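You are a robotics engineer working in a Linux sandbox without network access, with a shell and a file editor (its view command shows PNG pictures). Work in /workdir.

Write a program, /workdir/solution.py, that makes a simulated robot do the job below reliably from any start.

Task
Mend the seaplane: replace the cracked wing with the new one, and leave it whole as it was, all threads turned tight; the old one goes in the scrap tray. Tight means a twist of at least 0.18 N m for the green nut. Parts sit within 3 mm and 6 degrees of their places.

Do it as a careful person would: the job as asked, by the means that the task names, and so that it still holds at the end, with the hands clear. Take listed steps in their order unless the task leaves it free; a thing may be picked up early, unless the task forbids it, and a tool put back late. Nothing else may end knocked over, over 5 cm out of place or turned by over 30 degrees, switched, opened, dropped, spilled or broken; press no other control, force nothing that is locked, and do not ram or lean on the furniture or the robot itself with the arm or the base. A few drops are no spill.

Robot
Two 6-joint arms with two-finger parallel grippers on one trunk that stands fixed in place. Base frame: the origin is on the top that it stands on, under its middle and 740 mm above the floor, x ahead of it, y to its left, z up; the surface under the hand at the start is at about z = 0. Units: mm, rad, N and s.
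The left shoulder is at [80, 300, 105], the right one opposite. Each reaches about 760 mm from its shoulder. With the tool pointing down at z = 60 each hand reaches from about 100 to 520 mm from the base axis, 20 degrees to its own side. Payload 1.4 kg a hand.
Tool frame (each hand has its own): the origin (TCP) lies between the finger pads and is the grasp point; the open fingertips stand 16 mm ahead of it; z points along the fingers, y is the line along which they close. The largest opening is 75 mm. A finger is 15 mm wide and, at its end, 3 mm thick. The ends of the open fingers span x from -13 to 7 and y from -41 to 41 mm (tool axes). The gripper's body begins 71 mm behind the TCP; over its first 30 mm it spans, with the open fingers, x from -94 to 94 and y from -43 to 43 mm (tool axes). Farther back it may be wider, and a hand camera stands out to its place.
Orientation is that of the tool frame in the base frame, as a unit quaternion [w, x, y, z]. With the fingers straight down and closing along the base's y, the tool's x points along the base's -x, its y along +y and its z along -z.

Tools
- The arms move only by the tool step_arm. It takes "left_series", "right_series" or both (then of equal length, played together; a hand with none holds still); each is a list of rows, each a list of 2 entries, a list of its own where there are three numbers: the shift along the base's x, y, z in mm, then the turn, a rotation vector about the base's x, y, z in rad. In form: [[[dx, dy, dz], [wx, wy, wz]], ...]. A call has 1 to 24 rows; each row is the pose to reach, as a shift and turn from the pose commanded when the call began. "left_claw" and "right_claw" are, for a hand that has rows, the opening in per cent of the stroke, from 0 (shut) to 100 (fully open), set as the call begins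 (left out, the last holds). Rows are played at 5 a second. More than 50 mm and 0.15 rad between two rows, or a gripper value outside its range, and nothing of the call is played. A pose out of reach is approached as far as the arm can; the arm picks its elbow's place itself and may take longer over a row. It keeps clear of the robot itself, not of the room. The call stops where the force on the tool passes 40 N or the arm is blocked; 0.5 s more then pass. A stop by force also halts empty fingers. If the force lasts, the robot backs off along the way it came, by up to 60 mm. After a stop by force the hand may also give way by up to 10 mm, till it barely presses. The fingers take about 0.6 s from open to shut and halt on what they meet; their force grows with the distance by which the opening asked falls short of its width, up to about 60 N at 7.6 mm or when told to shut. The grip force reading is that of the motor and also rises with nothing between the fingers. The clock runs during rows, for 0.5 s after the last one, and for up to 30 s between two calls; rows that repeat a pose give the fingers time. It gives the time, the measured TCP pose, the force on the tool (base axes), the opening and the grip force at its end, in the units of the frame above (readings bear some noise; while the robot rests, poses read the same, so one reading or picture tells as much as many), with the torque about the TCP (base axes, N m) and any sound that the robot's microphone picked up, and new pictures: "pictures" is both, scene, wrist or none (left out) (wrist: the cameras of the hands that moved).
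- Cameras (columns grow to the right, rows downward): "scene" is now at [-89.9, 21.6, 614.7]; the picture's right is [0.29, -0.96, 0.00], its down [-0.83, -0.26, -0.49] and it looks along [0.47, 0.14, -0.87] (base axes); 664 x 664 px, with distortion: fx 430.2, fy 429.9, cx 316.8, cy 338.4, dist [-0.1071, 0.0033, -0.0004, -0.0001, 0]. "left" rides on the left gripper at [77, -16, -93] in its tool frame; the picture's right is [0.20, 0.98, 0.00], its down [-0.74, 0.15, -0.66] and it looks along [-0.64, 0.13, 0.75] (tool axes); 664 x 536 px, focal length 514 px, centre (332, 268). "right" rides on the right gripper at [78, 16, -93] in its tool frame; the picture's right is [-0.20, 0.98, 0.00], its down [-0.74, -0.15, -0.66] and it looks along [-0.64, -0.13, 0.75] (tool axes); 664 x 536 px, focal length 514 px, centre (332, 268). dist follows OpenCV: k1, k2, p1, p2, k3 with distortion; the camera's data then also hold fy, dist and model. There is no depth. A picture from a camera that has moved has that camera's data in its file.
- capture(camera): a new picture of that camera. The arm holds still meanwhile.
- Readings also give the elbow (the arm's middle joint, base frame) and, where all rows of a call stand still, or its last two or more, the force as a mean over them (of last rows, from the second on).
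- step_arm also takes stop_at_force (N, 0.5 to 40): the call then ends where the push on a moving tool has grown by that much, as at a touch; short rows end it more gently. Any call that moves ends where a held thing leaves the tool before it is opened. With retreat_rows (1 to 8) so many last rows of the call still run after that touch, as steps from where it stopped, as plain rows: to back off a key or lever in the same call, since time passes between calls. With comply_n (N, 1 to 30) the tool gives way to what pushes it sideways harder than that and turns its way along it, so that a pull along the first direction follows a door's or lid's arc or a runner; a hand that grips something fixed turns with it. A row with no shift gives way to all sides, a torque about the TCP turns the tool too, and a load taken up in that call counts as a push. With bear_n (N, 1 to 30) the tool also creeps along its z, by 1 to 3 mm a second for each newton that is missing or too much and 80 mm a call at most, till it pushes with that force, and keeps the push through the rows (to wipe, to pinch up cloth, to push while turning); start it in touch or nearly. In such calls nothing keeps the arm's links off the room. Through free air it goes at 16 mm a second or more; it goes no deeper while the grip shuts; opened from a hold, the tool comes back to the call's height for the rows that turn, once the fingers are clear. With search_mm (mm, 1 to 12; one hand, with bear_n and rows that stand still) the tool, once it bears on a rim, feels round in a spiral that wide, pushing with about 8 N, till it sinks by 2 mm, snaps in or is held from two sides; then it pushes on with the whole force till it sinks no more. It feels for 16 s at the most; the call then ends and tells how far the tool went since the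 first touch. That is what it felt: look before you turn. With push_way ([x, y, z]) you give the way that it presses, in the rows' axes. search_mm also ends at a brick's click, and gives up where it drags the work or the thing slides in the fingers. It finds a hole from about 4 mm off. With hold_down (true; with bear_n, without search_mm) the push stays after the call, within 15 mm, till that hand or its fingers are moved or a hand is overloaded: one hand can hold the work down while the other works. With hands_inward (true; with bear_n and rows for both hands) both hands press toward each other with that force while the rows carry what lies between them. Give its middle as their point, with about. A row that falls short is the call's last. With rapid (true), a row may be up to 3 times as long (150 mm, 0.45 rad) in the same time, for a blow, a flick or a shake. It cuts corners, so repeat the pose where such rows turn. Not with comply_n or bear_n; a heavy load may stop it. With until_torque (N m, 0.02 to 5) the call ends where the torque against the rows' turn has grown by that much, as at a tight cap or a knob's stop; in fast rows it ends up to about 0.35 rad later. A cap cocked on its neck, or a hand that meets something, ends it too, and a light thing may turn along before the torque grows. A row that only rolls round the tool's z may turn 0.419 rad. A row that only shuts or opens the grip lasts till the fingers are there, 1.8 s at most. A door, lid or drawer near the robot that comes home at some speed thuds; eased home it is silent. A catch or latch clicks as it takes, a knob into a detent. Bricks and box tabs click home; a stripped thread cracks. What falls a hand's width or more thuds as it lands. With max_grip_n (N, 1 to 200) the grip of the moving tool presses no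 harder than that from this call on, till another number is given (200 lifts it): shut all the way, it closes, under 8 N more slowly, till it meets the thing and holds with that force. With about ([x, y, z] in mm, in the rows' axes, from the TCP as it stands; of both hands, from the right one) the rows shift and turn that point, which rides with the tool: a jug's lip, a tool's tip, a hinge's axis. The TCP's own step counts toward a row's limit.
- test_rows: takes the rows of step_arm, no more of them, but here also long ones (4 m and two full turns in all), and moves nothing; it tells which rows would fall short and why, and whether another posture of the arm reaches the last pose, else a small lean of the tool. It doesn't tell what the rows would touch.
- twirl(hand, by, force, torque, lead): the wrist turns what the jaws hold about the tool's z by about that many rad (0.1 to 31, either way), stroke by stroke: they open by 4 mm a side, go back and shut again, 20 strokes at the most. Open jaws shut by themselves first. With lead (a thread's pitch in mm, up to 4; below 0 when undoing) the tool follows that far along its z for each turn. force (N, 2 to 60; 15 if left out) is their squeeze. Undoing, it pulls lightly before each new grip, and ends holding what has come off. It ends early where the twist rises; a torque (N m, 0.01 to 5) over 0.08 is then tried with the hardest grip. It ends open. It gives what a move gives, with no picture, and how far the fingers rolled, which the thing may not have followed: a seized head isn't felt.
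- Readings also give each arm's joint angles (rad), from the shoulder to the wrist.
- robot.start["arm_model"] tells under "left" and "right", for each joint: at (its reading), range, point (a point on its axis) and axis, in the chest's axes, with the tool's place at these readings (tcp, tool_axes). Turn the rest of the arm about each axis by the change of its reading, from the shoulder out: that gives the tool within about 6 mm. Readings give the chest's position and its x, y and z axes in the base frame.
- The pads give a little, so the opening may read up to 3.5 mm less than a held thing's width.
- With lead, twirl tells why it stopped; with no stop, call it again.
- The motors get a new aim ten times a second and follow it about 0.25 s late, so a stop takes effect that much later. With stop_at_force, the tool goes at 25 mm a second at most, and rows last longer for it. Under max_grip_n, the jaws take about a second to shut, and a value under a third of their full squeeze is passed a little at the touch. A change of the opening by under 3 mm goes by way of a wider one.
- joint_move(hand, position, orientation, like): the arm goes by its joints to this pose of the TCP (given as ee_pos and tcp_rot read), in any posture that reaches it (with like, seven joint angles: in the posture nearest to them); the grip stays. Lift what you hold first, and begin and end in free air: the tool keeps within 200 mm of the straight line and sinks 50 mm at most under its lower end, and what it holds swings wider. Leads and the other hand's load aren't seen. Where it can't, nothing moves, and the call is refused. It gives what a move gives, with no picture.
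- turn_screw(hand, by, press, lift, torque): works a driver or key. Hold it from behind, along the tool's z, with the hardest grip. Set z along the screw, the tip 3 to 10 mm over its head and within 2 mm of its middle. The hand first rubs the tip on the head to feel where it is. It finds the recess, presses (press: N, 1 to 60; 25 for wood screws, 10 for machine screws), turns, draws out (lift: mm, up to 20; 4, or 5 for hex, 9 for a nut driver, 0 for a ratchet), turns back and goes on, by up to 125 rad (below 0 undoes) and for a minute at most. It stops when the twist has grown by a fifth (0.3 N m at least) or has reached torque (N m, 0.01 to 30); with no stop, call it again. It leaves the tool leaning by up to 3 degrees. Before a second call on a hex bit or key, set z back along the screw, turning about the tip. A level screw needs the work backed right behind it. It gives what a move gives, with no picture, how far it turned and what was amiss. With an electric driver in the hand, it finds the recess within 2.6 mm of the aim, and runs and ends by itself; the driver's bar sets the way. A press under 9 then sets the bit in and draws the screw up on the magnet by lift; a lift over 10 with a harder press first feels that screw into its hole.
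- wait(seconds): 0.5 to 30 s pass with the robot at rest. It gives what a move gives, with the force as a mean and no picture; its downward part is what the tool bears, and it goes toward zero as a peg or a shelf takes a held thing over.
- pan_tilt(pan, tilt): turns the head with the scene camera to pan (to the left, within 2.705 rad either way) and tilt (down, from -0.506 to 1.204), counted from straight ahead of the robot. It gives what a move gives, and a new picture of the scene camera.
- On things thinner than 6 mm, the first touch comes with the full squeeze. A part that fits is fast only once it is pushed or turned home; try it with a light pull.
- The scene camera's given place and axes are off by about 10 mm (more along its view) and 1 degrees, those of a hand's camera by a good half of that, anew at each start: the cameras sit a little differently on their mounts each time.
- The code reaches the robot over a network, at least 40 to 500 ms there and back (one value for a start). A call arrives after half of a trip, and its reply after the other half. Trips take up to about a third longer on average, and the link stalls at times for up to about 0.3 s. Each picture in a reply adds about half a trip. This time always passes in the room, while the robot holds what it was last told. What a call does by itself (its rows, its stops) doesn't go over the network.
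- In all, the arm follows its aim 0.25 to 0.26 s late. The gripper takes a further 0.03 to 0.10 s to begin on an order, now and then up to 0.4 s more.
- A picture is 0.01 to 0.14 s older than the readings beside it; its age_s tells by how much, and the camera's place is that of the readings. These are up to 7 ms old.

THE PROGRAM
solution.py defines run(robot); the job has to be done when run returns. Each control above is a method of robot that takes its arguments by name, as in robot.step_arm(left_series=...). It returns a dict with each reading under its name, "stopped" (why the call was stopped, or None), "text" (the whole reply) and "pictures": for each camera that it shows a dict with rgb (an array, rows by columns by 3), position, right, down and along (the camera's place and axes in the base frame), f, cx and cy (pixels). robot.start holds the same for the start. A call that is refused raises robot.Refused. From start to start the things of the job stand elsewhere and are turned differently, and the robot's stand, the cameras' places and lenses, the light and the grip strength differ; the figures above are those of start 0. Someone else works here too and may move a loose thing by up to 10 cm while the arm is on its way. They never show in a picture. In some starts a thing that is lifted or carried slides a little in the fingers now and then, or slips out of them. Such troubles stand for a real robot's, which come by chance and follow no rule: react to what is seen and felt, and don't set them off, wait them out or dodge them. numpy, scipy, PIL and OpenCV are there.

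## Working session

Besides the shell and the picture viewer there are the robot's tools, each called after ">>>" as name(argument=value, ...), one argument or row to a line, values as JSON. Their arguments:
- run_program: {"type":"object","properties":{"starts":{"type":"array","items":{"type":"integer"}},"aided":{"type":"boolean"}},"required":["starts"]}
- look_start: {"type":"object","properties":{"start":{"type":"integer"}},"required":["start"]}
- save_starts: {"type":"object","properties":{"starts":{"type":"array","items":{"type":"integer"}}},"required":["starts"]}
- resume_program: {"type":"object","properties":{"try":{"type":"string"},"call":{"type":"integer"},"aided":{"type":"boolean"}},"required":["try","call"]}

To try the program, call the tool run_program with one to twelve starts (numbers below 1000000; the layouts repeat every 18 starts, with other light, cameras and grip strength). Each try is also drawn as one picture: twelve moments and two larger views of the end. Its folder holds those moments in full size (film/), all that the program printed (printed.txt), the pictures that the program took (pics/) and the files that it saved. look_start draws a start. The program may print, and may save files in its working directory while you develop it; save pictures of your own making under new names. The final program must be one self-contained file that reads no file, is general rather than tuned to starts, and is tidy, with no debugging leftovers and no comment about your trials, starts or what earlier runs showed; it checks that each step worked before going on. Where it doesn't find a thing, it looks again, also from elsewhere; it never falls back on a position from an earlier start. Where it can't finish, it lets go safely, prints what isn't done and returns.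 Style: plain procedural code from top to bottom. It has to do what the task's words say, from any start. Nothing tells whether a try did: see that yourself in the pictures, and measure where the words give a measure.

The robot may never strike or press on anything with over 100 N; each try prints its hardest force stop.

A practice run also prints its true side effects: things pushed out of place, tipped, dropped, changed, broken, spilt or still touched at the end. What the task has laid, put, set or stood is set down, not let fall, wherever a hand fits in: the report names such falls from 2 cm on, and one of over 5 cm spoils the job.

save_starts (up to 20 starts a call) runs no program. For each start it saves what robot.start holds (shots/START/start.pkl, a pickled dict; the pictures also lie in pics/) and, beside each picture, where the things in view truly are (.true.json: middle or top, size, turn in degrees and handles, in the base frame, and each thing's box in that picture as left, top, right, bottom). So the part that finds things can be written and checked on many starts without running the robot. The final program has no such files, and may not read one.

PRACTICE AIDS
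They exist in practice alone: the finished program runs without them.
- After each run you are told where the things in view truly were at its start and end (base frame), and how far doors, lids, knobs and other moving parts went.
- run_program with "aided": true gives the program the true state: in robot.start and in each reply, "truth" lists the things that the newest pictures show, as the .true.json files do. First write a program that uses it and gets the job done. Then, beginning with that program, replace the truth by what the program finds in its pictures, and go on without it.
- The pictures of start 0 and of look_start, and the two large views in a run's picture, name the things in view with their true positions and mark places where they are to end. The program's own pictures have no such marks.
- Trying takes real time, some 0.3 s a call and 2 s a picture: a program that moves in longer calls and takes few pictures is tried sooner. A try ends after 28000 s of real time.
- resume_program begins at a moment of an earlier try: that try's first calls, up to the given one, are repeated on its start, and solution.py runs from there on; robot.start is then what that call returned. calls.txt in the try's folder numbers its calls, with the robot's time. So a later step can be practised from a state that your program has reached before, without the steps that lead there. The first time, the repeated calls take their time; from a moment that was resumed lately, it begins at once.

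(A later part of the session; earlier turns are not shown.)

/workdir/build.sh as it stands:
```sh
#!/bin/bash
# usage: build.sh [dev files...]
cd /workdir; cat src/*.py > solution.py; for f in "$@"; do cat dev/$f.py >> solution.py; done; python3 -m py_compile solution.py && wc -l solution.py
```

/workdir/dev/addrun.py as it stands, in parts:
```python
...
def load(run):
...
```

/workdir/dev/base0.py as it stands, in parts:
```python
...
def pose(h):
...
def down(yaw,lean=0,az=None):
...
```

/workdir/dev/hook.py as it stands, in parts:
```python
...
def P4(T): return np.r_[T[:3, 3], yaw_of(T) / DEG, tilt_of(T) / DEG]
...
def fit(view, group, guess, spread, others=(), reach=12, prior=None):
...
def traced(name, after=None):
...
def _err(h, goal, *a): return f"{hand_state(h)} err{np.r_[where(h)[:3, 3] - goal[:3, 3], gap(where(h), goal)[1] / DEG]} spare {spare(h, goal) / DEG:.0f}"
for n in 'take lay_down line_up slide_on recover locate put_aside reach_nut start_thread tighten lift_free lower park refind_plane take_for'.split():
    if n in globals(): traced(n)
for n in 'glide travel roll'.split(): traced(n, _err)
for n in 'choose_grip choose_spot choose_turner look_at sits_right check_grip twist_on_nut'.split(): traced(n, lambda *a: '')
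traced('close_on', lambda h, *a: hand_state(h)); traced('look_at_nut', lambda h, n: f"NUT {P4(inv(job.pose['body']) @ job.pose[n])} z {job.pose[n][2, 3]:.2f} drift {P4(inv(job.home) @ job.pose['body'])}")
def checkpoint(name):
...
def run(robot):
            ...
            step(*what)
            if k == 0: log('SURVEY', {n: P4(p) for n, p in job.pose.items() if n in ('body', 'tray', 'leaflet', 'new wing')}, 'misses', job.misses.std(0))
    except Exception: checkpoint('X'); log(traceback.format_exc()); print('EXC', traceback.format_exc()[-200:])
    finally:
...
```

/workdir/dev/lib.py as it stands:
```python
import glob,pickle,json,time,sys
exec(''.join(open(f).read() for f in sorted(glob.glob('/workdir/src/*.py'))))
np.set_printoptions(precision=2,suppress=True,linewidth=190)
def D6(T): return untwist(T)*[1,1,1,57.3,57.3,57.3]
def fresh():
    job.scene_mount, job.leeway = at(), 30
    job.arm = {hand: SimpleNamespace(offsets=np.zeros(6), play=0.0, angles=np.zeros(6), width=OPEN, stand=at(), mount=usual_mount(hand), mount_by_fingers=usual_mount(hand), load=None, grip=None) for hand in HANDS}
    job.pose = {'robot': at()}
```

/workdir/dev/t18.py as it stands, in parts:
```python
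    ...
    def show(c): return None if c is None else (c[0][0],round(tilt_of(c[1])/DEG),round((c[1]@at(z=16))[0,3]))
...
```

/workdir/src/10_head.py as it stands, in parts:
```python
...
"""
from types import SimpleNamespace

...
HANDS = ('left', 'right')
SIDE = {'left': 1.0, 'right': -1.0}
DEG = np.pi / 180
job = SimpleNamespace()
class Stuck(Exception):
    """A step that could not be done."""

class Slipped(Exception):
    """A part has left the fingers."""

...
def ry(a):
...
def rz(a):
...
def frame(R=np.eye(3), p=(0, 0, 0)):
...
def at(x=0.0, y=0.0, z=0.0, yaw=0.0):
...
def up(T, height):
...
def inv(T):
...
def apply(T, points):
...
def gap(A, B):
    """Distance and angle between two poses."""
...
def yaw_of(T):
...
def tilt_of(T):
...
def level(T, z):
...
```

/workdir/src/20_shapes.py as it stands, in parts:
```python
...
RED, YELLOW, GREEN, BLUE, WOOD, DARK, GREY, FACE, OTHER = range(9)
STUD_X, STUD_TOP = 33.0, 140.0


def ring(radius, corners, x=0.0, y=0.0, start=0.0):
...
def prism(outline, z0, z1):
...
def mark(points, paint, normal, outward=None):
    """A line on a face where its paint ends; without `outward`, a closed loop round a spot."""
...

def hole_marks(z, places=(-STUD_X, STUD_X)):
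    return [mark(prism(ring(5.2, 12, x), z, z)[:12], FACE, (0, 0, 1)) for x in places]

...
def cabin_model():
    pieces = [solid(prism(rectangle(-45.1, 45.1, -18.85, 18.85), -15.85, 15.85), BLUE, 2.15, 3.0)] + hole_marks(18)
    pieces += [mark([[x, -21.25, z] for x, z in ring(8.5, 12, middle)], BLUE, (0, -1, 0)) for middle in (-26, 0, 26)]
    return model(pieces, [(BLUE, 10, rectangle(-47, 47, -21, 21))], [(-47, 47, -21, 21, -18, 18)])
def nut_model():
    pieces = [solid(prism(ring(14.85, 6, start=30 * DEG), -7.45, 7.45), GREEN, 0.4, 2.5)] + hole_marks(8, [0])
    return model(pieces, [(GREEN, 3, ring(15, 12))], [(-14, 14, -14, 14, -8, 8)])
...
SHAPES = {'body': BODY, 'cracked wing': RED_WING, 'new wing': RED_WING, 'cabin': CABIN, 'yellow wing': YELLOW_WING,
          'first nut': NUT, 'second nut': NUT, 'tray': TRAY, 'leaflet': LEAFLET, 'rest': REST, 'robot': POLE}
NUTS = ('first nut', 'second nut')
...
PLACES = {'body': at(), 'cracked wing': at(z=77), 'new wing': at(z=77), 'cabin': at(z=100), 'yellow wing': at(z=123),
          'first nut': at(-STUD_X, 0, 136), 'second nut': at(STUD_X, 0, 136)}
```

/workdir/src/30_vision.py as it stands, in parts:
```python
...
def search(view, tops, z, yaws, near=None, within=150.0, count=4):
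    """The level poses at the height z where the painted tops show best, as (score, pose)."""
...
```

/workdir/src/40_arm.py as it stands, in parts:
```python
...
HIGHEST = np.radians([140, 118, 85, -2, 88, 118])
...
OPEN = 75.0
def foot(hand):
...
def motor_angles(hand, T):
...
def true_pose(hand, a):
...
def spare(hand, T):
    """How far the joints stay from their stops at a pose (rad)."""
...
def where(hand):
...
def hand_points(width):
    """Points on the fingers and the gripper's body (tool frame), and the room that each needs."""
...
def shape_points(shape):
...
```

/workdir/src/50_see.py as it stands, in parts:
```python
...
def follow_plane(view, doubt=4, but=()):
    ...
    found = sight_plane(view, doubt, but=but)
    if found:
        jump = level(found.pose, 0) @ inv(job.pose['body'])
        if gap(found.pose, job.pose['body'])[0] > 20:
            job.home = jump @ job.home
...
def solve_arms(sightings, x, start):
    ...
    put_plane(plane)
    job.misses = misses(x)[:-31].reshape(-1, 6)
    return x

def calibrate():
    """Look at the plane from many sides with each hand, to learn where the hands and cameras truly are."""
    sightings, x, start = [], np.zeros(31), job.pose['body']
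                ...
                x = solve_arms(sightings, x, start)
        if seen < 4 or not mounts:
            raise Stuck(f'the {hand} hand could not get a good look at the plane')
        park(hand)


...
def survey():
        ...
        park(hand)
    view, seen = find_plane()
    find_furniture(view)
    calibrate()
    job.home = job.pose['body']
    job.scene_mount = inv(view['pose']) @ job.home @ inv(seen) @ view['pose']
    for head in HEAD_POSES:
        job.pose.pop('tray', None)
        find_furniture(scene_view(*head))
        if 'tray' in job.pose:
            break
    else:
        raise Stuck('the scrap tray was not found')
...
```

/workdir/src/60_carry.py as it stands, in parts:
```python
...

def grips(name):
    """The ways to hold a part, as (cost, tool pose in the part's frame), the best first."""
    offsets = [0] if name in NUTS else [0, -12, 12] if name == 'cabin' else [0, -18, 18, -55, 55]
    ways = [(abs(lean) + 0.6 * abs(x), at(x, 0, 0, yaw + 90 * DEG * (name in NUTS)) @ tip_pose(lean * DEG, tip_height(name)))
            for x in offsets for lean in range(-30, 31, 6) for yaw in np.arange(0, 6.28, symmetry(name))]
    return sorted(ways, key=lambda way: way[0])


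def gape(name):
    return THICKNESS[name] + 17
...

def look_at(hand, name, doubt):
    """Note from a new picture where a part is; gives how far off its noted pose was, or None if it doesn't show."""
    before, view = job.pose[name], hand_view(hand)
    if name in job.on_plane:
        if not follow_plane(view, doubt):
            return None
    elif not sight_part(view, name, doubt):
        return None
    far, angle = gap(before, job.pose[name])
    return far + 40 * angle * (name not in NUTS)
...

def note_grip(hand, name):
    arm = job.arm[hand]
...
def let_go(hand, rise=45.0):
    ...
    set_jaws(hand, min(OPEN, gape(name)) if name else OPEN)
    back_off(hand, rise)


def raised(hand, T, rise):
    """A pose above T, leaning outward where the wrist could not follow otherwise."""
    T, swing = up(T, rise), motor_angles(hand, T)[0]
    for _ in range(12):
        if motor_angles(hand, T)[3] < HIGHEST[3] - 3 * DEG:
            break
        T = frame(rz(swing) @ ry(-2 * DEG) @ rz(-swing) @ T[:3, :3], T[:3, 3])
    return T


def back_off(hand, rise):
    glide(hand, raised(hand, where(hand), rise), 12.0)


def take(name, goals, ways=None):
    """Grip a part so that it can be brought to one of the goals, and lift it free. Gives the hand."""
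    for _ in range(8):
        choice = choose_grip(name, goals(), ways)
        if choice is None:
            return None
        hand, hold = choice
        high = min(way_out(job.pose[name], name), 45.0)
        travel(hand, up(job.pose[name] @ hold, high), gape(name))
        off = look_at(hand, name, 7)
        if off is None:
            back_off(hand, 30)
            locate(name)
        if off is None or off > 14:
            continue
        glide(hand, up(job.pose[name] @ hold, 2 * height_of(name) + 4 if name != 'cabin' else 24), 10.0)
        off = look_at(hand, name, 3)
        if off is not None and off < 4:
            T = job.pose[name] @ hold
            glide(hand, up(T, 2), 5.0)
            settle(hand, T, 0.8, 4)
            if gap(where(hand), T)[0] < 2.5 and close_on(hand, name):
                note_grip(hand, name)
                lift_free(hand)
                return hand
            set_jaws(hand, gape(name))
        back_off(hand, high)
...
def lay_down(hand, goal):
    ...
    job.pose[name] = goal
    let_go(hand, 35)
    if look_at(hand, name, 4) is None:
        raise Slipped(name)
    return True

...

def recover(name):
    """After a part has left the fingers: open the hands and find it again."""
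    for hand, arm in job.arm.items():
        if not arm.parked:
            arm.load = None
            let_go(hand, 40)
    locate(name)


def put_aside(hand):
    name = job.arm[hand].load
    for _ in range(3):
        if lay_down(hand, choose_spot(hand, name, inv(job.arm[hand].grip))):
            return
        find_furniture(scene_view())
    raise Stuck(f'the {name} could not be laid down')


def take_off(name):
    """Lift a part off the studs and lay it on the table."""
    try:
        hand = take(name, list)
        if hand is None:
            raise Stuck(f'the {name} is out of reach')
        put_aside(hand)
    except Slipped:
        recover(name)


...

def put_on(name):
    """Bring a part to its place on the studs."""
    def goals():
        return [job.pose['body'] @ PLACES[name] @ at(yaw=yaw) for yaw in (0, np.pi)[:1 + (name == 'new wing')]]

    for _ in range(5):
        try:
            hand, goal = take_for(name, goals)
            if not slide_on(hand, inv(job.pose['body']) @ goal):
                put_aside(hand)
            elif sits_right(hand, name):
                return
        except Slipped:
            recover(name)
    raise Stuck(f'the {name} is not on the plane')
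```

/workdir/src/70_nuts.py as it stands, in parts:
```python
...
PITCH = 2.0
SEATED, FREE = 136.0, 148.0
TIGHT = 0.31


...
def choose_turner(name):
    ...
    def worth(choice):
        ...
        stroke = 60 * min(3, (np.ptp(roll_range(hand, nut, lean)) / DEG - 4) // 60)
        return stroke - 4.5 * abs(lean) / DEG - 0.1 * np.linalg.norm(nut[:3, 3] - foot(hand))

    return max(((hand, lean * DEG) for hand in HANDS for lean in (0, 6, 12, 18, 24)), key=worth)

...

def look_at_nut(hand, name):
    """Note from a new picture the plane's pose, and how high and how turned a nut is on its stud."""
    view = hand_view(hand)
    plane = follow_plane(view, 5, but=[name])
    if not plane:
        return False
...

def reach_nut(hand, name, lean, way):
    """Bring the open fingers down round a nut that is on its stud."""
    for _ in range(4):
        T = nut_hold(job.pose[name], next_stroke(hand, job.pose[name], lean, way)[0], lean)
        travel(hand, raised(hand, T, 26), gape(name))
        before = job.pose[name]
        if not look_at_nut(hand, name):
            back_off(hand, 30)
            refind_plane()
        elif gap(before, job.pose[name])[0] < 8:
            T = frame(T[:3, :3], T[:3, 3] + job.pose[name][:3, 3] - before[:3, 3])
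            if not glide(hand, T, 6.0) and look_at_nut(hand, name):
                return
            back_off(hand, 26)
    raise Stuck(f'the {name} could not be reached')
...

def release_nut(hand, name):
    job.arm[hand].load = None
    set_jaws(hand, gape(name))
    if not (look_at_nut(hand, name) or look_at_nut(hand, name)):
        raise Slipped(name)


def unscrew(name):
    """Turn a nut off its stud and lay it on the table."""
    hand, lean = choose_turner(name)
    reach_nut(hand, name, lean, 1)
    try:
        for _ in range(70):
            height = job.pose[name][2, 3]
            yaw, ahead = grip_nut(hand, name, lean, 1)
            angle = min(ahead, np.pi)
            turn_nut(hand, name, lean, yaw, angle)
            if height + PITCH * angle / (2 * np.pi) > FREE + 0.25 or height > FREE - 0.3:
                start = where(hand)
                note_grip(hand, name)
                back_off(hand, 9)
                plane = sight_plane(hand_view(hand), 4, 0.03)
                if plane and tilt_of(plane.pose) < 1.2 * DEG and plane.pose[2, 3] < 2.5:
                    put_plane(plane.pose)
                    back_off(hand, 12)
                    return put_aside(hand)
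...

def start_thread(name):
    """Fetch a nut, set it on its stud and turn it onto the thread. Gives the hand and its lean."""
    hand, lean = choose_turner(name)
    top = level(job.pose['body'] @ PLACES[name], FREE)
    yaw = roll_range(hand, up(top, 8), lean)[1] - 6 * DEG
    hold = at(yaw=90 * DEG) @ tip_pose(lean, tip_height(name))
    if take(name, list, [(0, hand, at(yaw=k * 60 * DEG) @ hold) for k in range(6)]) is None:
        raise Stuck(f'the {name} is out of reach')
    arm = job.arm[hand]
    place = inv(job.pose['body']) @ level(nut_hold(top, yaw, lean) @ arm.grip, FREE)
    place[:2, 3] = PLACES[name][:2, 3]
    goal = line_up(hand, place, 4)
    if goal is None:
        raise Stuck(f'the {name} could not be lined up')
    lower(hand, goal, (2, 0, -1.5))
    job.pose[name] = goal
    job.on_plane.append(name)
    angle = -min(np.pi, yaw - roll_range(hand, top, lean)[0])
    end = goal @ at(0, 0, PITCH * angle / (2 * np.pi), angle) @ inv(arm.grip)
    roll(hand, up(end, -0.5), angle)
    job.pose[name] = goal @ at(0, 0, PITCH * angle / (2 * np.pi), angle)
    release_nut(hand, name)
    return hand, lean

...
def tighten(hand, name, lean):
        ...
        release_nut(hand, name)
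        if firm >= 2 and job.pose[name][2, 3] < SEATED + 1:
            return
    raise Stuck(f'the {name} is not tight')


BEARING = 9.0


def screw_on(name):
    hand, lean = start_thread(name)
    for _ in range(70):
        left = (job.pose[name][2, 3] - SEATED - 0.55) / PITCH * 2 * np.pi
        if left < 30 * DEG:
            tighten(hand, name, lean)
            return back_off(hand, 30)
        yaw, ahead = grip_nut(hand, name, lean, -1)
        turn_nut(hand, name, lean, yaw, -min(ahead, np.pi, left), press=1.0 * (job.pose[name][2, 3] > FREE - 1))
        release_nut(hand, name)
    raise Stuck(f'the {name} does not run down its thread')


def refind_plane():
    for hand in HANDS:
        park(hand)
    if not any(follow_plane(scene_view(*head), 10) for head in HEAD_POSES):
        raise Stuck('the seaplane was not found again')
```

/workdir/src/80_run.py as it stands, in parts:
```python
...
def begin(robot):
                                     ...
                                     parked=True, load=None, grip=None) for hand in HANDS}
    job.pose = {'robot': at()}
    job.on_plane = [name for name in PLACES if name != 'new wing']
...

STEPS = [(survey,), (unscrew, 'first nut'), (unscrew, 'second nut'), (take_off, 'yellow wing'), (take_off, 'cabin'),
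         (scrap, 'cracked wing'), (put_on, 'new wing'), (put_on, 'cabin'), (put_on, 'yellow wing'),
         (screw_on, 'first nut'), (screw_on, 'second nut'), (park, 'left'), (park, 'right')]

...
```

View /tmp/m.png

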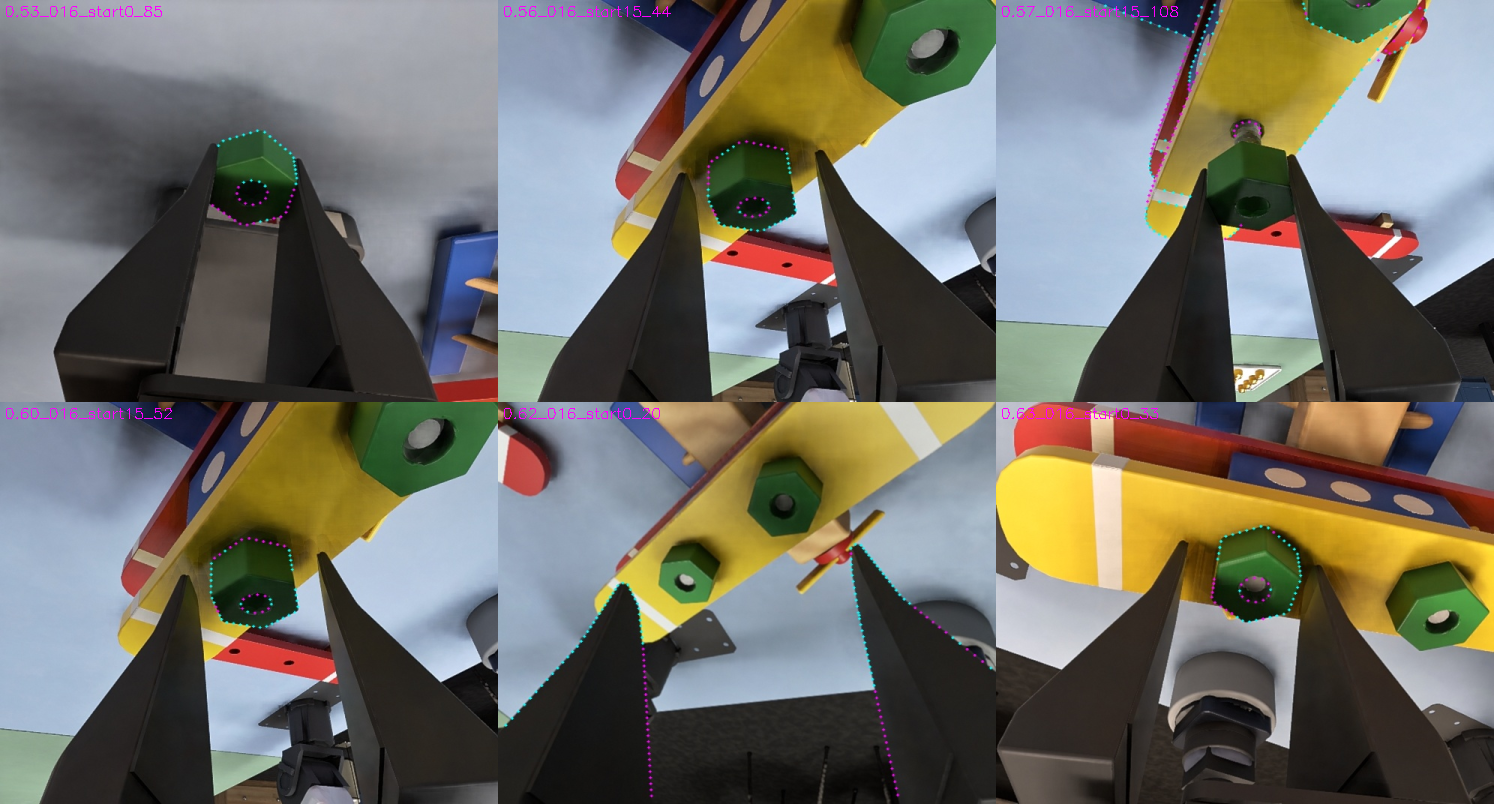

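```bash
cd /workdir && cat > dev/t22.py <<'E'
exec(open('/workdir/dev/lib.py').read())
d,_=pickle.load(open('runs/016_start0/job2.pkl','rb'));vars(job).update(d)
hand,name,lean='left','second nut',0
T = nut_hold(job.pose[name], next_stroke(hand, job.pose[name], lean, 1)[0], lean);goal=raised(hand,T,26)
points,need=hand_points(44)
start,end=job.arm[hand].angles,motor_angles(hand,goal);print(np.degrees(start),np.degrees(end))
for a in swing_path(hand,[start,start-[0,.35,0,0,0,0],end-[0,.1,0,0,0,0],end]):
    T=true_pose(hand,a)
    print(T[:3,3],{n:round(clearance(T,points,need,[m for m in job.pose if m!=n])) for n in ('robot','yellow wing','tray','body') if n in job.pose})
E
python3 dev/t22.py
```

```text
[-74.44  42.96 -28.01 -17.77  -4.73  79.17] [-62.92   6.31  -3.98  -5.37  -1.84 -87.49]
[ 128.25 -142.54   68.27] {'robot': 34, 'yellow wing': 48, 'tray': 51, 'body': 51}
[ 128.07 -143.67   89.41] {'robot': 27, 'yellow wing': 52, 'tray': 69, 'body': 71}
[ 127.6  -143.79  110.57] {'robot': 20, 'yellow wing': 61, 'tray': 83, 'body': 91}
[ 126.84 -142.89  131.69] {'robot': 12, 'yellow wing': 73, 'tray': 100, 'body': 111}
[ 125.79 -140.97  152.73] {'robot': 3, 'yellow wing': 88, 'tray': 117, 'body': 131}
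[ 124.46 -138.06  173.63] {'robot': -6, 'yellow wing': 103, 'tray': 136, 'body': 140}
[ 122.85 -134.14  194.34] {'robot': -17, 'yellow wing': 120, 'tray': 154, 'body': 148}
[ 125.06 -124.22  193.48] {'robot': -14, 'yellow wing': 121, 'tray': 152, 'body': 148}
[ 127.57 -114.28  192.7 ] {'robot': -8, 'yellow wing': 117, 'tray': 150, 'body': 139}
[ 130.4  -104.37  192.02] {'robot': -12, 'yellow wing': 113, 'tray': 149, 'body': 131}
[133.53 -94.52 191.44] {'robot': -5, 'yellow wing': 109, 'tray': 147, 'body': 124}
[136.94 -84.77 190.97] {'robot': -9, 'yellow wing': 103, 'tray': 146, 'body': 117}
[140.61 -75.17 190.62] {'robot': -21, 'yellow wing': 97, 'tray': 146, 'body': 111}
[144.54 -65.74 190.39] {'robot': -16, 'yellow wing': 89, 'tray': 145, 'body': 107}
[148.68 -56.52 190.27] {'robot': -10, 'yellow wing': 83, 'tray': 146, 'body': 104}
[153.02 -47.55 190.28] {'robot': -2, 'yellow wing': 76, 'tray': 147, 'body': 98}
[157.52 -38.85 190.41] {'robot': 9, 'yellow wing': 70, 'tray': 149, 'body': 90}
[162.16 -30.46 190.64] {'robot': 27, 'yellow wing': 64, 'tray': 151, 'body': 82}
[166.9  -22.4  190.98] {'robot': 45, 'yellow wing': 59, 'tray': 153, 'body': 75}
[171.71 -14.69 191.42] {'robot': 59, 'yellow wing': 55, 'tray': 156, 'body': 68}
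[176.55  -7.34 191.94] {'robot': 65, 'yellow wing': 53, 'tray': 159, 'body': 62}
[181.38  -0.39 192.53] {'robot': 71, 'yellow wing': 51, 'tray': 160, 'body': 57}
[186.17   6.18 193.18] {'robot': 78, 'yellow wing': 51, 'tray': 163, 'body': 53}
[190.88  12.34 193.88] {'robot': 75, 'yellow wing': 51, 'tray': 166, 'body': 50}
[195.46  18.1  194.61] {'robot': 70, 'yellow wing': 52, 'tray': 169, 'body': 48}
[199.89  23.45 195.35] {'robot': 66, 'yellow wing': 53, 'tray': 171, 'body': 47}
[204.11  28.41 196.08] {'robot': 63, 'yellow wing': 53, 'tray': 173, 'body': 46}
[208.11  32.98 196.81] {'robot': 60, 'yellow wing': 51, 'tray': 175, 'body': 46}
[211.84  37.16 197.49] {'robot': 58, 'yellow wing': 51, 'tray': 176, 'body': 46}
[215.27  40.99 198.13] {'robot': 57, 'yellow wing': 51, 'tray': 178, 'body': 46}
[218.36  44.48 198.71] {'robot': 57, 'yellow wing': 51, 'tray': 179, 'body': 46}
[221.09  47.65 199.22] {'robot': 57, 'yellow wing': 52, 'tray': 180, 'body': 46}
[223.44  50.53 199.63] {'robot': 60, 'yellow wing': 53, 'tray': 181, 'body': 47}
[225.37  53.14 199.95] {'robot': 65, 'yellow wing': 53, 'tray': 181, 'body': 48}
[226.87  55.53 200.16] {'robot': 73, 'yellow wing': 54, 'tray': 182, 'body': 48}
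[229.25  51.61 186.44] {'robot': 73, 'yellow wing': 41, 'tray': 168, 'body': 35}
[231.31  48.3  172.5 ] {'robot': 75, 'yellow wing': 28, 'tray': 154, 'body': 24}
```

```bash
cd /workdir && python3 - <<'E'
import re
def sub(path, old, new, count=1):
    s=open(path).read(); assert old in s, (path, old[:60]); open(path,'w').write(s.replace(old,new) if count==0 else s.replace(old,new,count))
def fn(path, name, new):
    s=open(path).read(); m=re.search(r'^def %s\(.*?(?=^\S|\Z)'%name, s.replace('\ndef '+name+'(', '\ndef '+name+'('), re.S|re.M) 
    i=s.index('\ndef '+name+'(')+1; j=re.search(r'\n\n\n(?=\S)|\n\n\n\Z|\n*\Z', s[i:]).start()+i
    open(path,'w').write(s[:i]+new.strip('\n')+s[j:] if new.strip() else s[:i]+s[j:].lstrip('\n'))
open('dev/ed.py','w').write('''import re
def sub(path, old, new, count=1):
    path='/workdir/'+path; s=open(path).read(); assert old in s, (path, old[:60]); open(path,'w').write(s.replace(old,new) if count==0 else s.replace(old,new,count))
def fn(path, name, new):
    path='/workdir/'+path; s=open(path).read()
    i=s.index('\\ndef '+name+'(')+1; j=re.search(r'\\n\\n\\n(?=\\S)|\\n*\\Z', s[i:]).start()+i
    open(path,'w').write(s[:i]+new.strip('\\n')+s[j:] if new.strip() else s[:i]+s[j:].lstrip('\\n'))
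H,SH,V,A,S,C,N,R=['src/%s.py'%n for n in '10_head 20_shapes 30_vision 40_arm 50_see 60_carry 70_nuts 80_run'.split()]
''')
E
cat > /tmp/e.py <<'E'
exec(open('/workdir/dev/ed.py').read())
sub(H,'''class Slipped(Exception):
    """A part has left the fingers."""''','''class Lost(Exception):
    """A part is not where it was thought to be."""''')
sub(H,'from types import','from itertools import product\nfrom types import')
for f in (A,C,N): sub(f,'Slipped','Lost',0)
sub(SH,"GREEN, 0.4, 2.5)] + hole_marks(8, [0])","GREEN, 0.4, 2.5)]")
sub(SH,'''def hole_marks(z, places=(-STUD_X, STUD_X)):
    return [mark(prism(ring(5.2, 12, x), z, z)[:12], FACE, (0, 0, 1)) for x in places]''','''def hole_marks(z):
    return [mark(prism(ring(5.2, 12, x), z, z)[:12], FACE, (0, 0, 1)) for x in (-STUD_X, STUD_X)]''')
fn(C,'raised','')
fn(C,'back_off','')
fn(A,'travel','''
def raised(hand, T, rise):
    """A pose above T, leaning outward where the wrist could not follow otherwise."""
    T, swing = up(T, rise), motor_angles(hand, T)[0]
    for _ in range(25):
        if motor_angles(hand, T)[3] < HIGHEST[3] - 3 * DEG:
            break
        T = frame(rz(swing) @ ry(-2 * DEG) @ rz(-swing) @ T[:3, :3], T[:3, 3])
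    return T


def back_off(hand, rise):
    glide(hand, raised(hand, where(hand), rise), 12.0)


def routes(hand, goal):
    """Ways to a pose as lists of motor angles, the short ones first: up, across (bowed outward or not), down."""
    rises = (0, 35, 75, 125, 185)
    start, end = job.arm[hand].angles, motor_angles(hand, goal)
    firsts = {rise: motor_angles(hand, raised(hand, where(hand), rise)) if rise else start for rise in rises}
    lasts = {rise: motor_angles(hand, raised(hand, goal, rise)) if rise else end for rise in rises}
    for first, last, bow in sorted(product(rises, rises, (0, 80)), key=sum):
        corners = [start] * (first > 0) + [firsts[first]]
        if bow:
            middle = (firsts[first] + lasts[last]) / 2
            outward = at(bow * np.cos(middle[0]), bow * np.sin(middle[0]))
            corners.append(motor_angles(hand, raised(hand, outward @ true_pose(hand, middle), 15)))
        yield swing_path(hand, corners + [lasts[last]] + [end] * (last > 0))


def travel(hand, goal, width=None):
    """Take the tool, with what it holds, to a pose in free air, over the things on the table."""
    arm, here = job.arm[hand], where(hand)
    for other in HANDS:
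        if other != hand:
            park(other)
    arm.parked = False
    points, need = hand_points(max(arm.width, width or 0))
    if arm.load:
        carried = apply(arm.grip, shape_points(SHAPES[arm.load]))
        points, need = np.vstack([points, carried]), np.r_[need, np.zeros(len(carried))]
    room = [clearance(T, points, need, [arm.load]) for T in (here, goal)]
    best, most = None, -15.0
    for path in routes(hand, goal):
        worst = 0.0
        for a in path[:-1]:
            T = true_pose(hand, a)
            wanted = min(25, room[0] - 1 + 0.2 * gap(T, here)[0], room[1] - 1 + 0.2 * gap(T, goal)[0])
            worst = min(worst, clearance(T, points, need, [arm.load]) - wanted)
            if worst <= most:
                break
        if worst > most:
            best, most = path, worst
        if most == 0:
            break
    if best is None:
        raise Stuck(f'the {hand} hand has no free way')
    return play_rows(hand, best, width)
''')
fn(C,'choose_spot','''
def choose_spot(hand, name, hold, takers=()):
    """A free spot near the plane where this hand can lay a part down, and one of the takers can grip it."""
    points, need = hand_points(OPEN)
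    best, least = None, np.inf
    for spot in free_spots(name):
        cost = 0.1 * gap(spot, job.pose['body'])[0]
        if cost > least:
            break
        T = spot @ hold
        if spare(hand, up(T, 60)) < 8 * DEG or np.linalg.norm(T[:2, 3] - foot(hand)[:2]) < 190:
            continue
        local = apply(inv(job.pose['body']) @ T, points)
        if (np.hypot(local[:, 0], local[:, 1]) < 165)[local[:, 2] < 160].any():
            continue
        if distance(apply(spot, shape_points(SHAPES[name])), [name]).min() < 32:
            continue
        swing, *_, wrist = motor_angles(hand, T) / DEG
        cost += (strain(hand, name, spot, hold) + 0.05 * abs(wrist - job.arm[hand].angles[5] / DEG)
                 + 0.5 * max(0.0, -SIDE[hand] * swing - 45))
        if cost < least and clearance(raised(hand, T, 130), points, need, [name]) > 30:
            cost += min((strain(taker, name, spot, way) for _, taker, way in takers), default=0)
            if cost < least:
                best, least = spot, cost
    if best is None:
        raise Stuck(f'there is no free spot for the {name}')
    return best
''')
fn(C,'grips','''
def grips(name):
    """The ways to hold a part, as (cost, hand, tool pose in the part's frame), the best first."""
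    offsets = [0] if name in NUTS else [0, -12, 12] if name == 'cabin' else [0, -18, 18, -55, 55]
    yaws = np.arange(0, 6.28, symmetry(name)) + 90 * DEG * (name in NUTS)
    ways = [(abs(lean) + 0.6 * abs(x), hand, at(x, 0, 0, yaw) @ tip_pose(lean * DEG, tip_height(name)))
            for x, lean, yaw, hand in product(offsets, range(-30, 31, 6), yaws, HANDS)]
    return sorted(ways, key=lambda way: way[0])
''')
fn(C,'choose_grip','''
def choose_grip(name, goals, ways):
    """The best of the ways, as (hand, hold), to bring a part from where it is to one of some poses, or None."""
    best, least = None, np.inf
    for cost, hand, hold in ways:
        total = cost + strain(hand, name, job.pose[name], hold) if cost < least else np.inf
        if total < least:
            total += min((strain(hand, name, goal, hold) for goal in goals), default=0)
            if total < least:
                best, least = (hand, hold), total
    return best
''')
fn(C,'take','''
def take(name, goals, ways):
    """Grip a part so that it can be brought to one of the goals, and lift it free. Gives the hand, or None."""
    for _ in range(6):
        choice = choose_grip(name, goals(), ways)
        if choice is None:
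            return None
        hand, hold = choice
        on_plane = name in job.on_plane
        high = STUD_TOP + 12 - job.pose[name][2, 3] - tip_height(name) if on_plane else 50
        travel(hand, raised(hand, job.pose[name] @ hold, high), gape(name))
        if look_at(hand, name, 7) > 14:
            continue
        glide(hand, up(job.pose[name] @ hold, height_of(name) - tip_height(name) + 5), 10.0)
        if look_at(hand, name, 3) < 4:
            T = job.pose[name] @ hold
            glide(hand, up(T, 2), 5.0)
            settle(hand, T, 0.8, 4)
            if gap(where(hand), T)[0] < 2.5 and close_on(hand, name):
                if lift_free(hand, name, way_out(job.pose[name], name)):
                    return hand
            set_jaws(hand, gape(name))
        back_off(hand, high)
    raise Stuck(f'the {name} could not be gripped')
''')
fn(C,'look_at','''
def look_at(hand, name, doubt):
    """Note from a new picture where a part is; gives how far off its noted pose was."""
    before, view = job.pose[name], hand_view(hand)
    if not (follow_plane(view, doubt) if name in job.on_plane else sight_part(view, name, doubt)):
        raise Lost(name)
    far, angle = gap(before, job.pose[name])
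    return far + 40 * angle * (name not in NUTS)
''')
fn(C,'note_grip','')
fn(C,'lift_free','''
def plane_stands(hand):
    """Whether a new picture shows the plane standing on the table."""
    for look in (lambda: hand_view(hand), scene_view):
        view = look()
        plane = sight_plane(view, 5, 0.03)
        if plane and plane.doubt[2] < 1.5:
            standing = tilt_of(plane.pose) < 1.5 * DEG and plane.pose[2, 3] < 3
            if standing:
                put_plane(plane.pose)
            return standing
    return False


def lift_free(hand, name, rise):
    """Lift a gripped part straight up; if the plane comes along, set it back. Tells whether the part is free."""
    arm, start, pose, on_plane = job.arm[hand], where(hand), job.pose[name], name in job.on_plane
    arm.load, arm.grip = name, inv(start) @ pose
    arm.grip[1, 3] = 0
    if on_plane:
        job.on_plane.remove(name)
    for height in np.linspace(0, rise, 2 + int(rise / 18))[1:]:
        glide(hand, up(start, height), 5.0)
    settle(hand, up(start, rise), 2.0, 3)
    if not on_plane or plane_stands(hand):
        return True
    for height in (rise / 2, 2, 0):
        glide(hand, up(start, height), 4.0)
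    arm.load, job.pose[name] = None, pose
    job.on_plane.append(name)
    return False
''')
sub(C,'''    let_go(hand, 35)
    if look_at(hand, name, 4) is None:
        raise Lost(name)
''','''    let_go(hand, 35)
    look_at(hand, name, 4)
''')
fn(C,'recover','''
def recover(name):
    """Lift the hands clear, and find the plane and a lost part again."""
    for hand, arm in job.arm.items():
        if not arm.parked:
            arm.load = None
            set_jaws(hand, max(arm.width, gape(name)))
            back_off(hand, 40)
    if name in job.on_plane:
        job.on_plane.remove(name)
    job.pose.pop(name, None)
    refind_plane()
    if not find_on_studs(name):
        locate(name)


def keep_trying(name, done, attempt):
    """Repeat an attempt on a part until its aim is reached."""
    for _ in range(7):
        if done():
            return
        try:
            attempt()
        except Lost:
            recover(name)
    if not done():
        raise Stuck(f'the work on the {name} did not succeed')
''')
fn(C,'put_aside','''
def put_aside(hand, takers=()):
    name = job.arm[hand].load
    for _ in range(3):
        if lay_down(hand, choose_spot(hand, name, inv(job.arm[hand].grip), takers)):
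            return
        find_furniture(scene_view())
    raise Stuck(f'the {name} could not be laid down')
''')
fn(C,'take_off','''
def take_off(name):
    """Lift a part off the studs and lay it on the table."""
    def attempt():
        put_aside(take_for(name, list, grips(name)))

    keep_trying(name, lambda: name not in job.on_plane, attempt)
''')
fn(C,'take_for','''
def take_for(name, goals, ways):
    """Take a part in one of these ways for one of the goals, first laying it elsewhere if need be."""
    hand = take(name, goals, ways)
    if hand is None:
        hand = take(name, list, grips(name))
        if hand is not None:
            put_aside(hand, [(cost, taker, hold) for cost, taker, hold in ways
                             if min((strain(taker, name, goal, hold) for goal in goals()), default=0) < np.inf][:12])
            hand = take(name, goals, ways)
    if hand is None:
        raise Stuck(f'the {name} is out of reach')
    return hand


def easiest(hand, goals):
    arm = job.arm[hand]
    return min(goals, key=lambda goal: strain(hand, arm.load, goal, inv(arm.grip)))
''')
fn(C,'scrap','''
def in_tray(name):
    x, y, z = np.abs(apply(inv(job.pose['tray']) @ job.pose[name], shape_points(SHAPES[name]))).max(0)
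    return x < 160 and y < 55 and z < 22


def scrap(name):
    """Lay a part in the tray."""
    def goals():
        return [job.pose['tray'] @ at(0, 0, 4 + height_of(name), yaw) for yaw in (0, np.pi)]

    def attempt():
        hand = take_for(name, goals, grips(name))
        if not lay_down(hand, easiest(hand, goals())):
            put_aside(hand)

    keep_trying(name, lambda: in_tray(name), attempt)
''')
fn(C,'put_on','''
def put_on(name):
    """Bring a part to its place on the studs."""
    def goals():
        return [job.pose['body'] @ PLACES[name] @ at(yaw=yaw) for yaw in (0, np.pi)[:1 + (name == 'new wing')]]

    def attempt():
        hand = take_for(name, goals, grips(name))
        if not slide_on(hand, inv(job.pose['body']) @ easiest(hand, goals())):
            put_aside(hand)
        elif not sight_on_studs(hand_view(hand), name):
            raise Lost(name)

    keep_trying(name, lambda: name in job.on_plane, attempt)
''')
fn(C,'sits_right','')
fn(N,'refind_plane','')
fn(N,'look_at_nut','''
def look_at_nut(hand, name):
    if not sight_on_studs(hand_view(hand), name):
        raise Lost(name)
''')
fn(S,'locate','''
def sight_on_studs(view, name):
    """Note from a picture the plane's pose and a part's on the studs, if it shows there."""
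    plane = follow_plane(view, 5, but=[name])
    if not plane:
        return False
    x, _, z = PLACES[name][:3, 3]
    noted = inv(job.pose['body']) @ job.pose[name] if name in job.on_plane else None
    if name in NUTS:
        heights, spread = (SEATED + 1, FREE - 6, FREE - 1), [0.15, 0.15, 1.5, 0.003, 0.003, 0.3]
        guesses = [level(noted, noted[2, 3]) @ at(yaw=yaw * DEG) for yaw in (0, -20, 20) if noted is not None]
        guesses += [at(x, 0, height, yaw * DEG) for height in heights for yaw in (0, -20, 20)]
    else:
        spread = [1, 1, 1.5, 0.02, 0.02, 0.02]
        guesses = [PLACES[name] if noted is None else noted]
    best = None
    for guess in guesses:
        guess = plane.pose @ at(x, 0, guess[2, 3], yaw_of(guess))
        found = fit(view, [(SHAPES[name], at())], guess, spread, others([name]), 10)
        best = found if best is None or found.share > best.share else best
        if best.share > 0.7:
            break
    local = inv(plane.pose) @ best.pose
    if best.share < 0.5 or best.count < 15 or tilt_of(local) > 3 * DEG:
        return False
    if name not in NUTS and np.linalg.norm(local[:3, 3] - [x, 0, z]) > 2.8:
        return False
    job.pose[name] = job.pose['body'] @ (at(x, 0, local[2, 3], yaw_of(local)) if name in NUTS else level(local, z))
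    if name not in job.on_plane:
        job.on_plane.append(name)
    return True


def find_on_studs(name):
    """Look from a few sides whether a part is on its studs."""
    point = (job.pose['body'] @ PLACES[name])[:3, 3]
    hand = min(HANDS, key=lambda hand: np.linalg.norm(point - foot(hand)))
    for roll in (0, 70, -70):
        goal = view_pose(hand, point, 175 - point[2], roll)
        if goal is not None:
            travel(hand, goal, OPEN)
            if sight_on_studs(hand_view(hand), name):
                return True
    return False


def refind_plane():
    for hand in HANDS:
        park(hand)
    if not any(follow_plane(scene_view(*head), 10) for head in HEAD_POSES):
        raise Stuck('the seaplane was not found again')


def locate(name):
    """Search the table for a loose part with the head's camera."""
    for hand in HANDS:
        park(hand)
    for head in HEAD_POSES:
        view = scene_view(*head)
        found = candidates(view, name, height_of(name) + 14 * (name == 'new wing'))
        if found and found[0][0] > 0.5:
            job.pose[name] = nearest_turn(name, found[0][1], job.pose.get(name, at()))
            return
    raise Stuck(f'the {name} was not found')
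''')
sub(N,'SEATED, FREE = 136.0, 148.0\n','')
sub(N,'TIGHT = 0.31\n','TIGHT, BEARING = 0.31, 9.0\n')
sub(N,'\n\nBEARING = 9.0\n','')
sub(SH,'STUD_X, STUD_TOP = 33.0, 140.0\n','STUD_X, STUD_TOP = 33.0, 140.0\nSEATED, FREE = 136.0, 148.0  # heights of a nut\'s middle, turned home and at the top of its stud\n')
sub(N,'''        return stroke - 4.5''','''        if np.ptp(roll_range(hand, up(nut, 8), lean)) < 70 * DEG:
            return -np.inf
        return stroke - 4.5''')
sub(N,'for lean in (0, 6, 12, 18, 24))','for lean in (0, 4, 8, 12, 16, 20, 25))')
fn(N,'reach_nut','''
def reach_nut(hand, name, lean, way):
    """Bring the open fingers down round a nut that is on its stud."""
    for _ in range(4):
        before = job.pose[name]
        T = nut_hold(before, next_stroke(hand, before, lean, way)[0], lean)
        travel(hand, raised(hand, T, FREE + 22 - before[2, 3]), gape(name))
        look_at_nut(hand, name)
        if gap(before, job.pose[name])[0] < 8:
            if not glide(hand, frame(T[:3, :3], T[:3, 3] + job.pose[name][:3, 3] - before[:3, 3]), 6.0):
                return look_at_nut(hand, name)
            back_off(hand, 26)
    raise Lost(name)
''')
sub(N,'''        look_at_nut(hand, name)
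    raise Stuck(f'the {name} could not be gripped')''','''        look_at_nut(hand, name)
    raise Lost(name)''')
fn(N,'release_nut','''
def release_nut(hand, name):
    job.arm[hand].load = None
    set_jaws(hand, gape(name))
    look_at_nut(hand, name)
''')
fn(N,'unscrew','''
def unscrew(name):
    """Turn a nut off its stud and lay it on the table."""
    def attempt():
        hand, lean = choose_turner(name)
        reach_nut(hand, name, lean, 1)
        for _ in range(45):
            yaw, ahead = grip_nut(hand, name, lean, 1)
            left = (FREE + 0.35 - job.pose[name][2, 3]) / PITCH * 2 * np.pi
            angle = min(ahead, np.pi, max(left, 50 * DEG))
            turn_nut(hand, name, lean, yaw, angle)
            if angle >= left and lift_free(hand, name, 9):
                back_off(hand, 12)
                return put_aside(hand)
            release_nut(hand, name)

    keep_trying(name, lambda: name not in job.on_plane, attempt)
''')
fn(N,'start_thread','''
def start_thread(name):
    """Fetch a nut, set it on its stud and turn it onto the thread. Gives the hand and its lean."""
    hand, lean = choose_turner(name)
    arm, hold = job.arm[hand], at(yaw=90 * DEG) @ tip_pose(lean, tip_height(name))
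    take_for(name, list, [(0, hand, at(yaw=k * 60 * DEG) @ hold) for k in range(6)])
    top = level(job.pose['body'] @ PLACES[name], FREE)
    yaw = roll_range(hand, up(top, 9), lean)[1] - 6 * DEG
    place = inv(job.pose['body']) @ level(nut_hold(top, yaw, lean) @ arm.grip, FREE)
    place[:2, 3] = PLACES[name][:2, 3]
    goal = line_up(hand, place, 4)
    if goal is None:
        put_aside(hand)
        raise Lost(name)
    lower(hand, goal, (2, 0, -1.5))
    angle = -min(np.pi, yaw - roll_range(hand, top, lean)[0])
    nut = goal @ at(0, 0, PITCH * angle / (2 * np.pi), angle)
    roll(hand, up(nut @ inv(arm.grip), -0.5), angle)
    job.pose[name] = nut
    job.on_plane.append(name)
    release_nut(hand, name)
    return hand, lean
''')
sub(N,'''        if firm >= 2 and job.pose[name][2, 3] < SEATED + 1:
            return
    raise Stuck(f'the {name} is not tight')''','''        if firm >= 2 and job.pose[name][2, 3] < SEATED + 1:
            job.tight[name] = yaw_of(inv(job.pose['body']) @ job.pose[name])
            return''')
fn(N,'screw_on','''
def screw_on(name):
    """Bring a nut onto its stud, if it is not there, and turn it down until it is tight."""
    def attempt():
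        if name in job.on_plane:
            hand, lean = choose_turner(name)
            reach_nut(hand, name, lean, -1)
        else:
            hand, lean = start_thread(name)
        for _ in range(45):
            height = job.pose[name][2, 3]
            left = (height - SEATED - 0.55) / PITCH * 2 * np.pi
            if left < 30 * DEG:
                tighten(hand, name, lean)
                break
            yaw, ahead = grip_nut(hand, name, lean, -1)
            turn_nut(hand, name, lean, yaw, -min(ahead, np.pi, left), press=1.0 * (height > FREE - 1))
            release_nut(hand, name)
        back_off(hand, 30)

    keep_trying(name, lambda: name in job.tight, attempt)
''')
sub(R,"job.pose = {'robot': at()}","job.pose, job.tight = {'robot': at()}, {}")
sub('dev/hook.py',"look_at sits_right check_grip","look_at plane_stands find_on_studs check_grip")
sub('dev/hook.py',"traced('look_at_nut', lambda h, n: f\"NUT {P4(inv(job.pose['body']) @ job.pose[n])} z {job.pose[n][2, 3]:.2f} drift {P4(inv(job.home) @ job.pose['body'])}\")","traced('sight_on_studs', lambda v, n: n in job.pose and f\"AT {P4(inv(job.pose['body']) @ job.pose[n])} z {job.pose[n][2, 3]:.2f} drift {P4(inv(job.home) @ job.pose['body'])}\")")
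sub('dev/hook.py',"lower park refind_plane","lower refind_plane")
sub('dev/hook.py',"print('EXC', traceback.format_exc()[-200:])","print('EXC', traceback.format_exc().split('\\n')[-2])")
E
python3 /tmp/e.py && ./build.sh hook && cat dev/t18.py | head -40
```

```text
1708 solution.py
exec(open('/workdir/dev/lib.py').read())
for s in range(18):
    st=pickle.load(open(f'/workdir/shots/{s}/start.pkl','rb'));tr={t['name']:t for t in json.load(open(f'/workdir/shots/{s}/pics/000_scene.true.json'))['things']}
    begin(SimpleNamespace(start=st));t0=time.time()
    for h in HANDS: job.arm[h].stand=arm_errors(h,np.zeros(14))[1]
    T=lambda n,z,d=0:at(tr[n]['centre'][0]-8,tr[n]['centre'][1],z,(tr[n]['yaw']+d)*DEG)
    for n in job.on_plane: job.pose[n]=T('yellow wing',0)@PLACES[n]
    job.pose['tray']=T('scrap tray',0,90);job.pose['leaflet']=T('seaplane leaflet',0,90)@at(-96);job.pose['new wing']=T('new wing',19)
    o=[]
    for n in NUTS:
        h,l=choose_turner(n);o.append((h[0],round(l/DEG),[round(np.ptp(roll_range(h,level(job.pose[n],z),l))/DEG) for z in (137,150,157)]))
    def show(c): return None if c is None else (c[0][0],round(tilt_of(c[1])/DEG),round((c[1]@at(z=16))[0,3]))
    for n in NUTS: del job.pose[n]
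    o.append(show(choose_grip('yellow wing',[])));del job.pose['yellow wing']
    o.append(show(choose_grip('cabin',[])));del job.pose['cabin']
    o.append(show(choose_grip('cracked wing',[job.pose['tray']@at(0,0,9,y) for y in (0,np.pi)])));del job.pose['cracked wing']
    o.append(show(choose_grip('new wing',[job.pose['body']@at(0,0,77,y) for y in (0,np.pi)])))
    print(s,*o,round(time.time()-t0,1))
```

```bash
cd /workdir && cat > /tmp/e.py <<'E'
exec(open('/workdir/dev/ed.py').read())
sub(SH,"pieces += [mark([[x, -21.25, z] for x, z in ring(8.5, 12, middle)], BLUE, (0, -1, 0)) for middle in (-26, 0, 26)]",
"pieces += [mark([[x, 21.25 * side, z] for x, z in ring(8.5, 12, middle)], BLUE, (0, side, 0))\n               for middle in (-26, 0, 26) for side in (-1, 1)]")
sub(C,"    job.pose.pop(name, None)\n","    last = job.pose.pop(name)\n")
sub(C,"    if not find_on_studs(name):\n        locate(name)","    if not find_on_studs(name):\n        locate(name)\n    if name not in NUTS:\n        job.pose[name] = nearest_turn(name, job.pose[name], last)")
sub(S,"job.pose[name] = nearest_turn(name, found[0][1], job.pose.get(name, at()))","job.pose[name] = found[0][1]")
sub(S,'''    job.misses = misses(x)[:-31].reshape(-1, 6)
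''','')
sub('dev/hook.py',", 'misses', job.misses.std(0))",")")
sub(S,'''        if seen < 4 or not mounts:
            raise Stuck(f'the {hand} hand could not get a good look at the plane')
        park(hand)
''','''        park(hand)
        if seen < 4 or not mounts:
            return False
    return True
''')
sub(S,'''            if found:
                seen += 1
''','''            if found and seen > 1 and gap(found.pose, job.pose['body'])[0] > 25:
                seen = 0
                break
            if found:
                seen += 1
''')
sub(S,'''    view, seen = find_plane()
    find_furniture(view)
    calibrate()
    job.home''','''    view, seen = find_plane()
    for _ in range(4):
        find_furniture(view)
        calibrated, before, plane = calibrate(), seen, job.pose['body']
        view, seen = find_plane()
        if calibrated and gap(before, seen)[0] < 5:
            break
    else:
        raise Stuck('the hands could not get a good look at the seaplane')
    put_plane(plane)
    job.home''')
sub(S,'''    """Look at the plane from many sides with each hand, to learn where the hands and cameras truly are."""''','''    """Learn where the hands and cameras truly are from many looks at the plane; tells whether they sufficed."""''')
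E
python3 /tmp/e.py && ./build.sh hook && sed -i "s/choose_grip('\([a-z ]*\)',\(.*\))))/choose_grip('\1',\2),grips('\1'))))/" dev/t18.py && python3 - <<'E'
s=open('/workdir/dev/t18.py').read()
i=s.index("    o.append(show(choose_grip('yellow")
s=s[:i]+'''    for n,g in (('yellow wing',[]),('cabin',[]),('cracked wing',[job.pose['tray']@at(0,0,9,y) for y in (0,np.pi)]),('new wing',[job.pose['body']@at(0,0,77,y) for y in (0,np.pi)])):
        o.append(show(choose_grip(n,g,grips(n))));del job.pose[n]
    print(s,*o,round(time.time()-t0,1))
'''
open('/workdir/dev/t18.py','w').write(s)
E
python3 dev/t18.py; python3 dev/bench.py runs/016_start15 runs/016_start0
```

```text
1721 solution.py
0 ('l', 4, [240, 208, 164]) ('l', 4, [236, 192, 120]) ('l', 6, 0) ('l', 12, 0) ('r', 18, 0) ('l', 6, 0) 0.7
1 ('l', 4, [236, 208, 152]) ('r', 4, [236, 212, 160]) ('r', 12, 0) ('r', 12, 0) ('r', 12, 0) ('l', 12, 0) 0.8
2 ('l', 8, [184, 136, 100]) ('r', 4, [236, 200, 140]) ('r', 12, 0) ('r', 12, 0) ('r', 12, 0) ('l', 18, 0) 0.8
3 ('l', 8, [216, 172, 144]) ('r', 12, [156, 128, 112]) ('l', 12, 0) ('l', 18, 0) ('r', 18, 0) ('l', 12, 0) 0.5
4 ('r', 8, [216, 168, 144]) ('r', 4, [240, 208, 168]) ('r', 12, 0) ('r', 12, 0) ('r', 12, 0) ('l', 12, 0) 0.6
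5 ('l', 12, [164, 140, 120]) ('r', 8, [192, 140, 112]) ('r', 12, 0) ('r', 18, 0) ('r', 12, 0) ('l', 18, 0) 0.6
6 ('l', 4, [236, 212, 160]) ('r', 8, [212, 164, 140]) ('l', 12, 0) ('l', 12, 0) ('r', 12, 0) ('l', 12, 0) 0.4
7 ('l', 8, [192, 144, 112]) ('r', 16, [148, 132, 116]) ('l', 12, 0) ('l', 18, 0) ('r', 30, 0) ('l', 12, 0) 0.5
8 ('r', 8, [196, 148, 116]) ('r', 4, [236, 212, 164]) ('r', 12, 0) ('r', 12, 0) ('r', 12, 0) ('r', 18, 0) 0.6
9 ('l', 8, [212, 164, 136]) ('r', 8, [212, 168, 140]) ('l', 12, 0) ('l', 18, 0) ('r', 12, 0) ('l', 12, 0) 0.8
10 ('l', 4, [240, 212, 168]) ('r', 4, [236, 184, 96]) ('l', 12, 0) ('l', 12, 0) ('r', 12, 0) ('l', 12, 0) 0.6
11 ('l', 4, [240, 188, 152]) ('l', 4, [236, 212, 160]) ('l', 6, 0) ('l', 12, 0) ('r', 12, 0) ('l', 6, 0) 0.5
12 ('l', 4, [240, 212, 168]) ('r', 4, [236, 192, 124]) ('l', 12, 0) ('l', 12, 0) ('r', 12, 0) ('l', 12, 0) 0.4
13 ('l', 4, [236, 204, 144]) ('l', 8, [200, 152, 124]) ('l', 12, 0) ('l', 18, 0) ('r', 24, 0) ('l', 12, 0) 0.5
14 ('l', 4, [236, 212, 168]) ('l', 8, [204, 156, 124]) ('l', 12, 0) ('l', 12, 0) ('r', 30, 0) ('l', 12, 0) 0.7
15 ('r', 12, [164, 132, 116]) ('r', 8, [212, 168, 140]) ('r', 12, 0) ('r', 18, 0) ('r', 12, 0) ('r', 24, 0) 0.7
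16 ('l', 4, [236, 192, 124]) ('l', 4, [236, 196, 128]) ('r', 24, 0) ('r', 30, 0) ('r', 24, 0) ('l', 6, -55) 0.7
17 ('l', 4, [236, 212, 160]) ('l', 4, [236, 184, 108]) ('r', 12, 0) ('r', 18, 0) ('r', 12, 0) ('l', 12, 0) 0.5
('body', 6) 31 new [0.71 0.75 0.89] old [0.67 0.75 0.86] moved [0.02 0.04 0.09]
(-1, 2) 27 new [0.62 0.74 0.95] old [0.62 0.74 0.95] moved [0. 0. 0.]
('body', 5) 44 new [0.58 0.68 0.78] old [0.41 0.61 0.69] moved [0.03 0.14 2.51]
('first nut', 1) 41 new [0.59 0.76 0.83] old [0.41 0.53 0.73] moved [0.02 0.08 0.47]
('yellow wing', 1) 1 new [0.48 0.48 0.48] old [0.48 0.48 0.48] moved [0.01 0.01 0.01]
```

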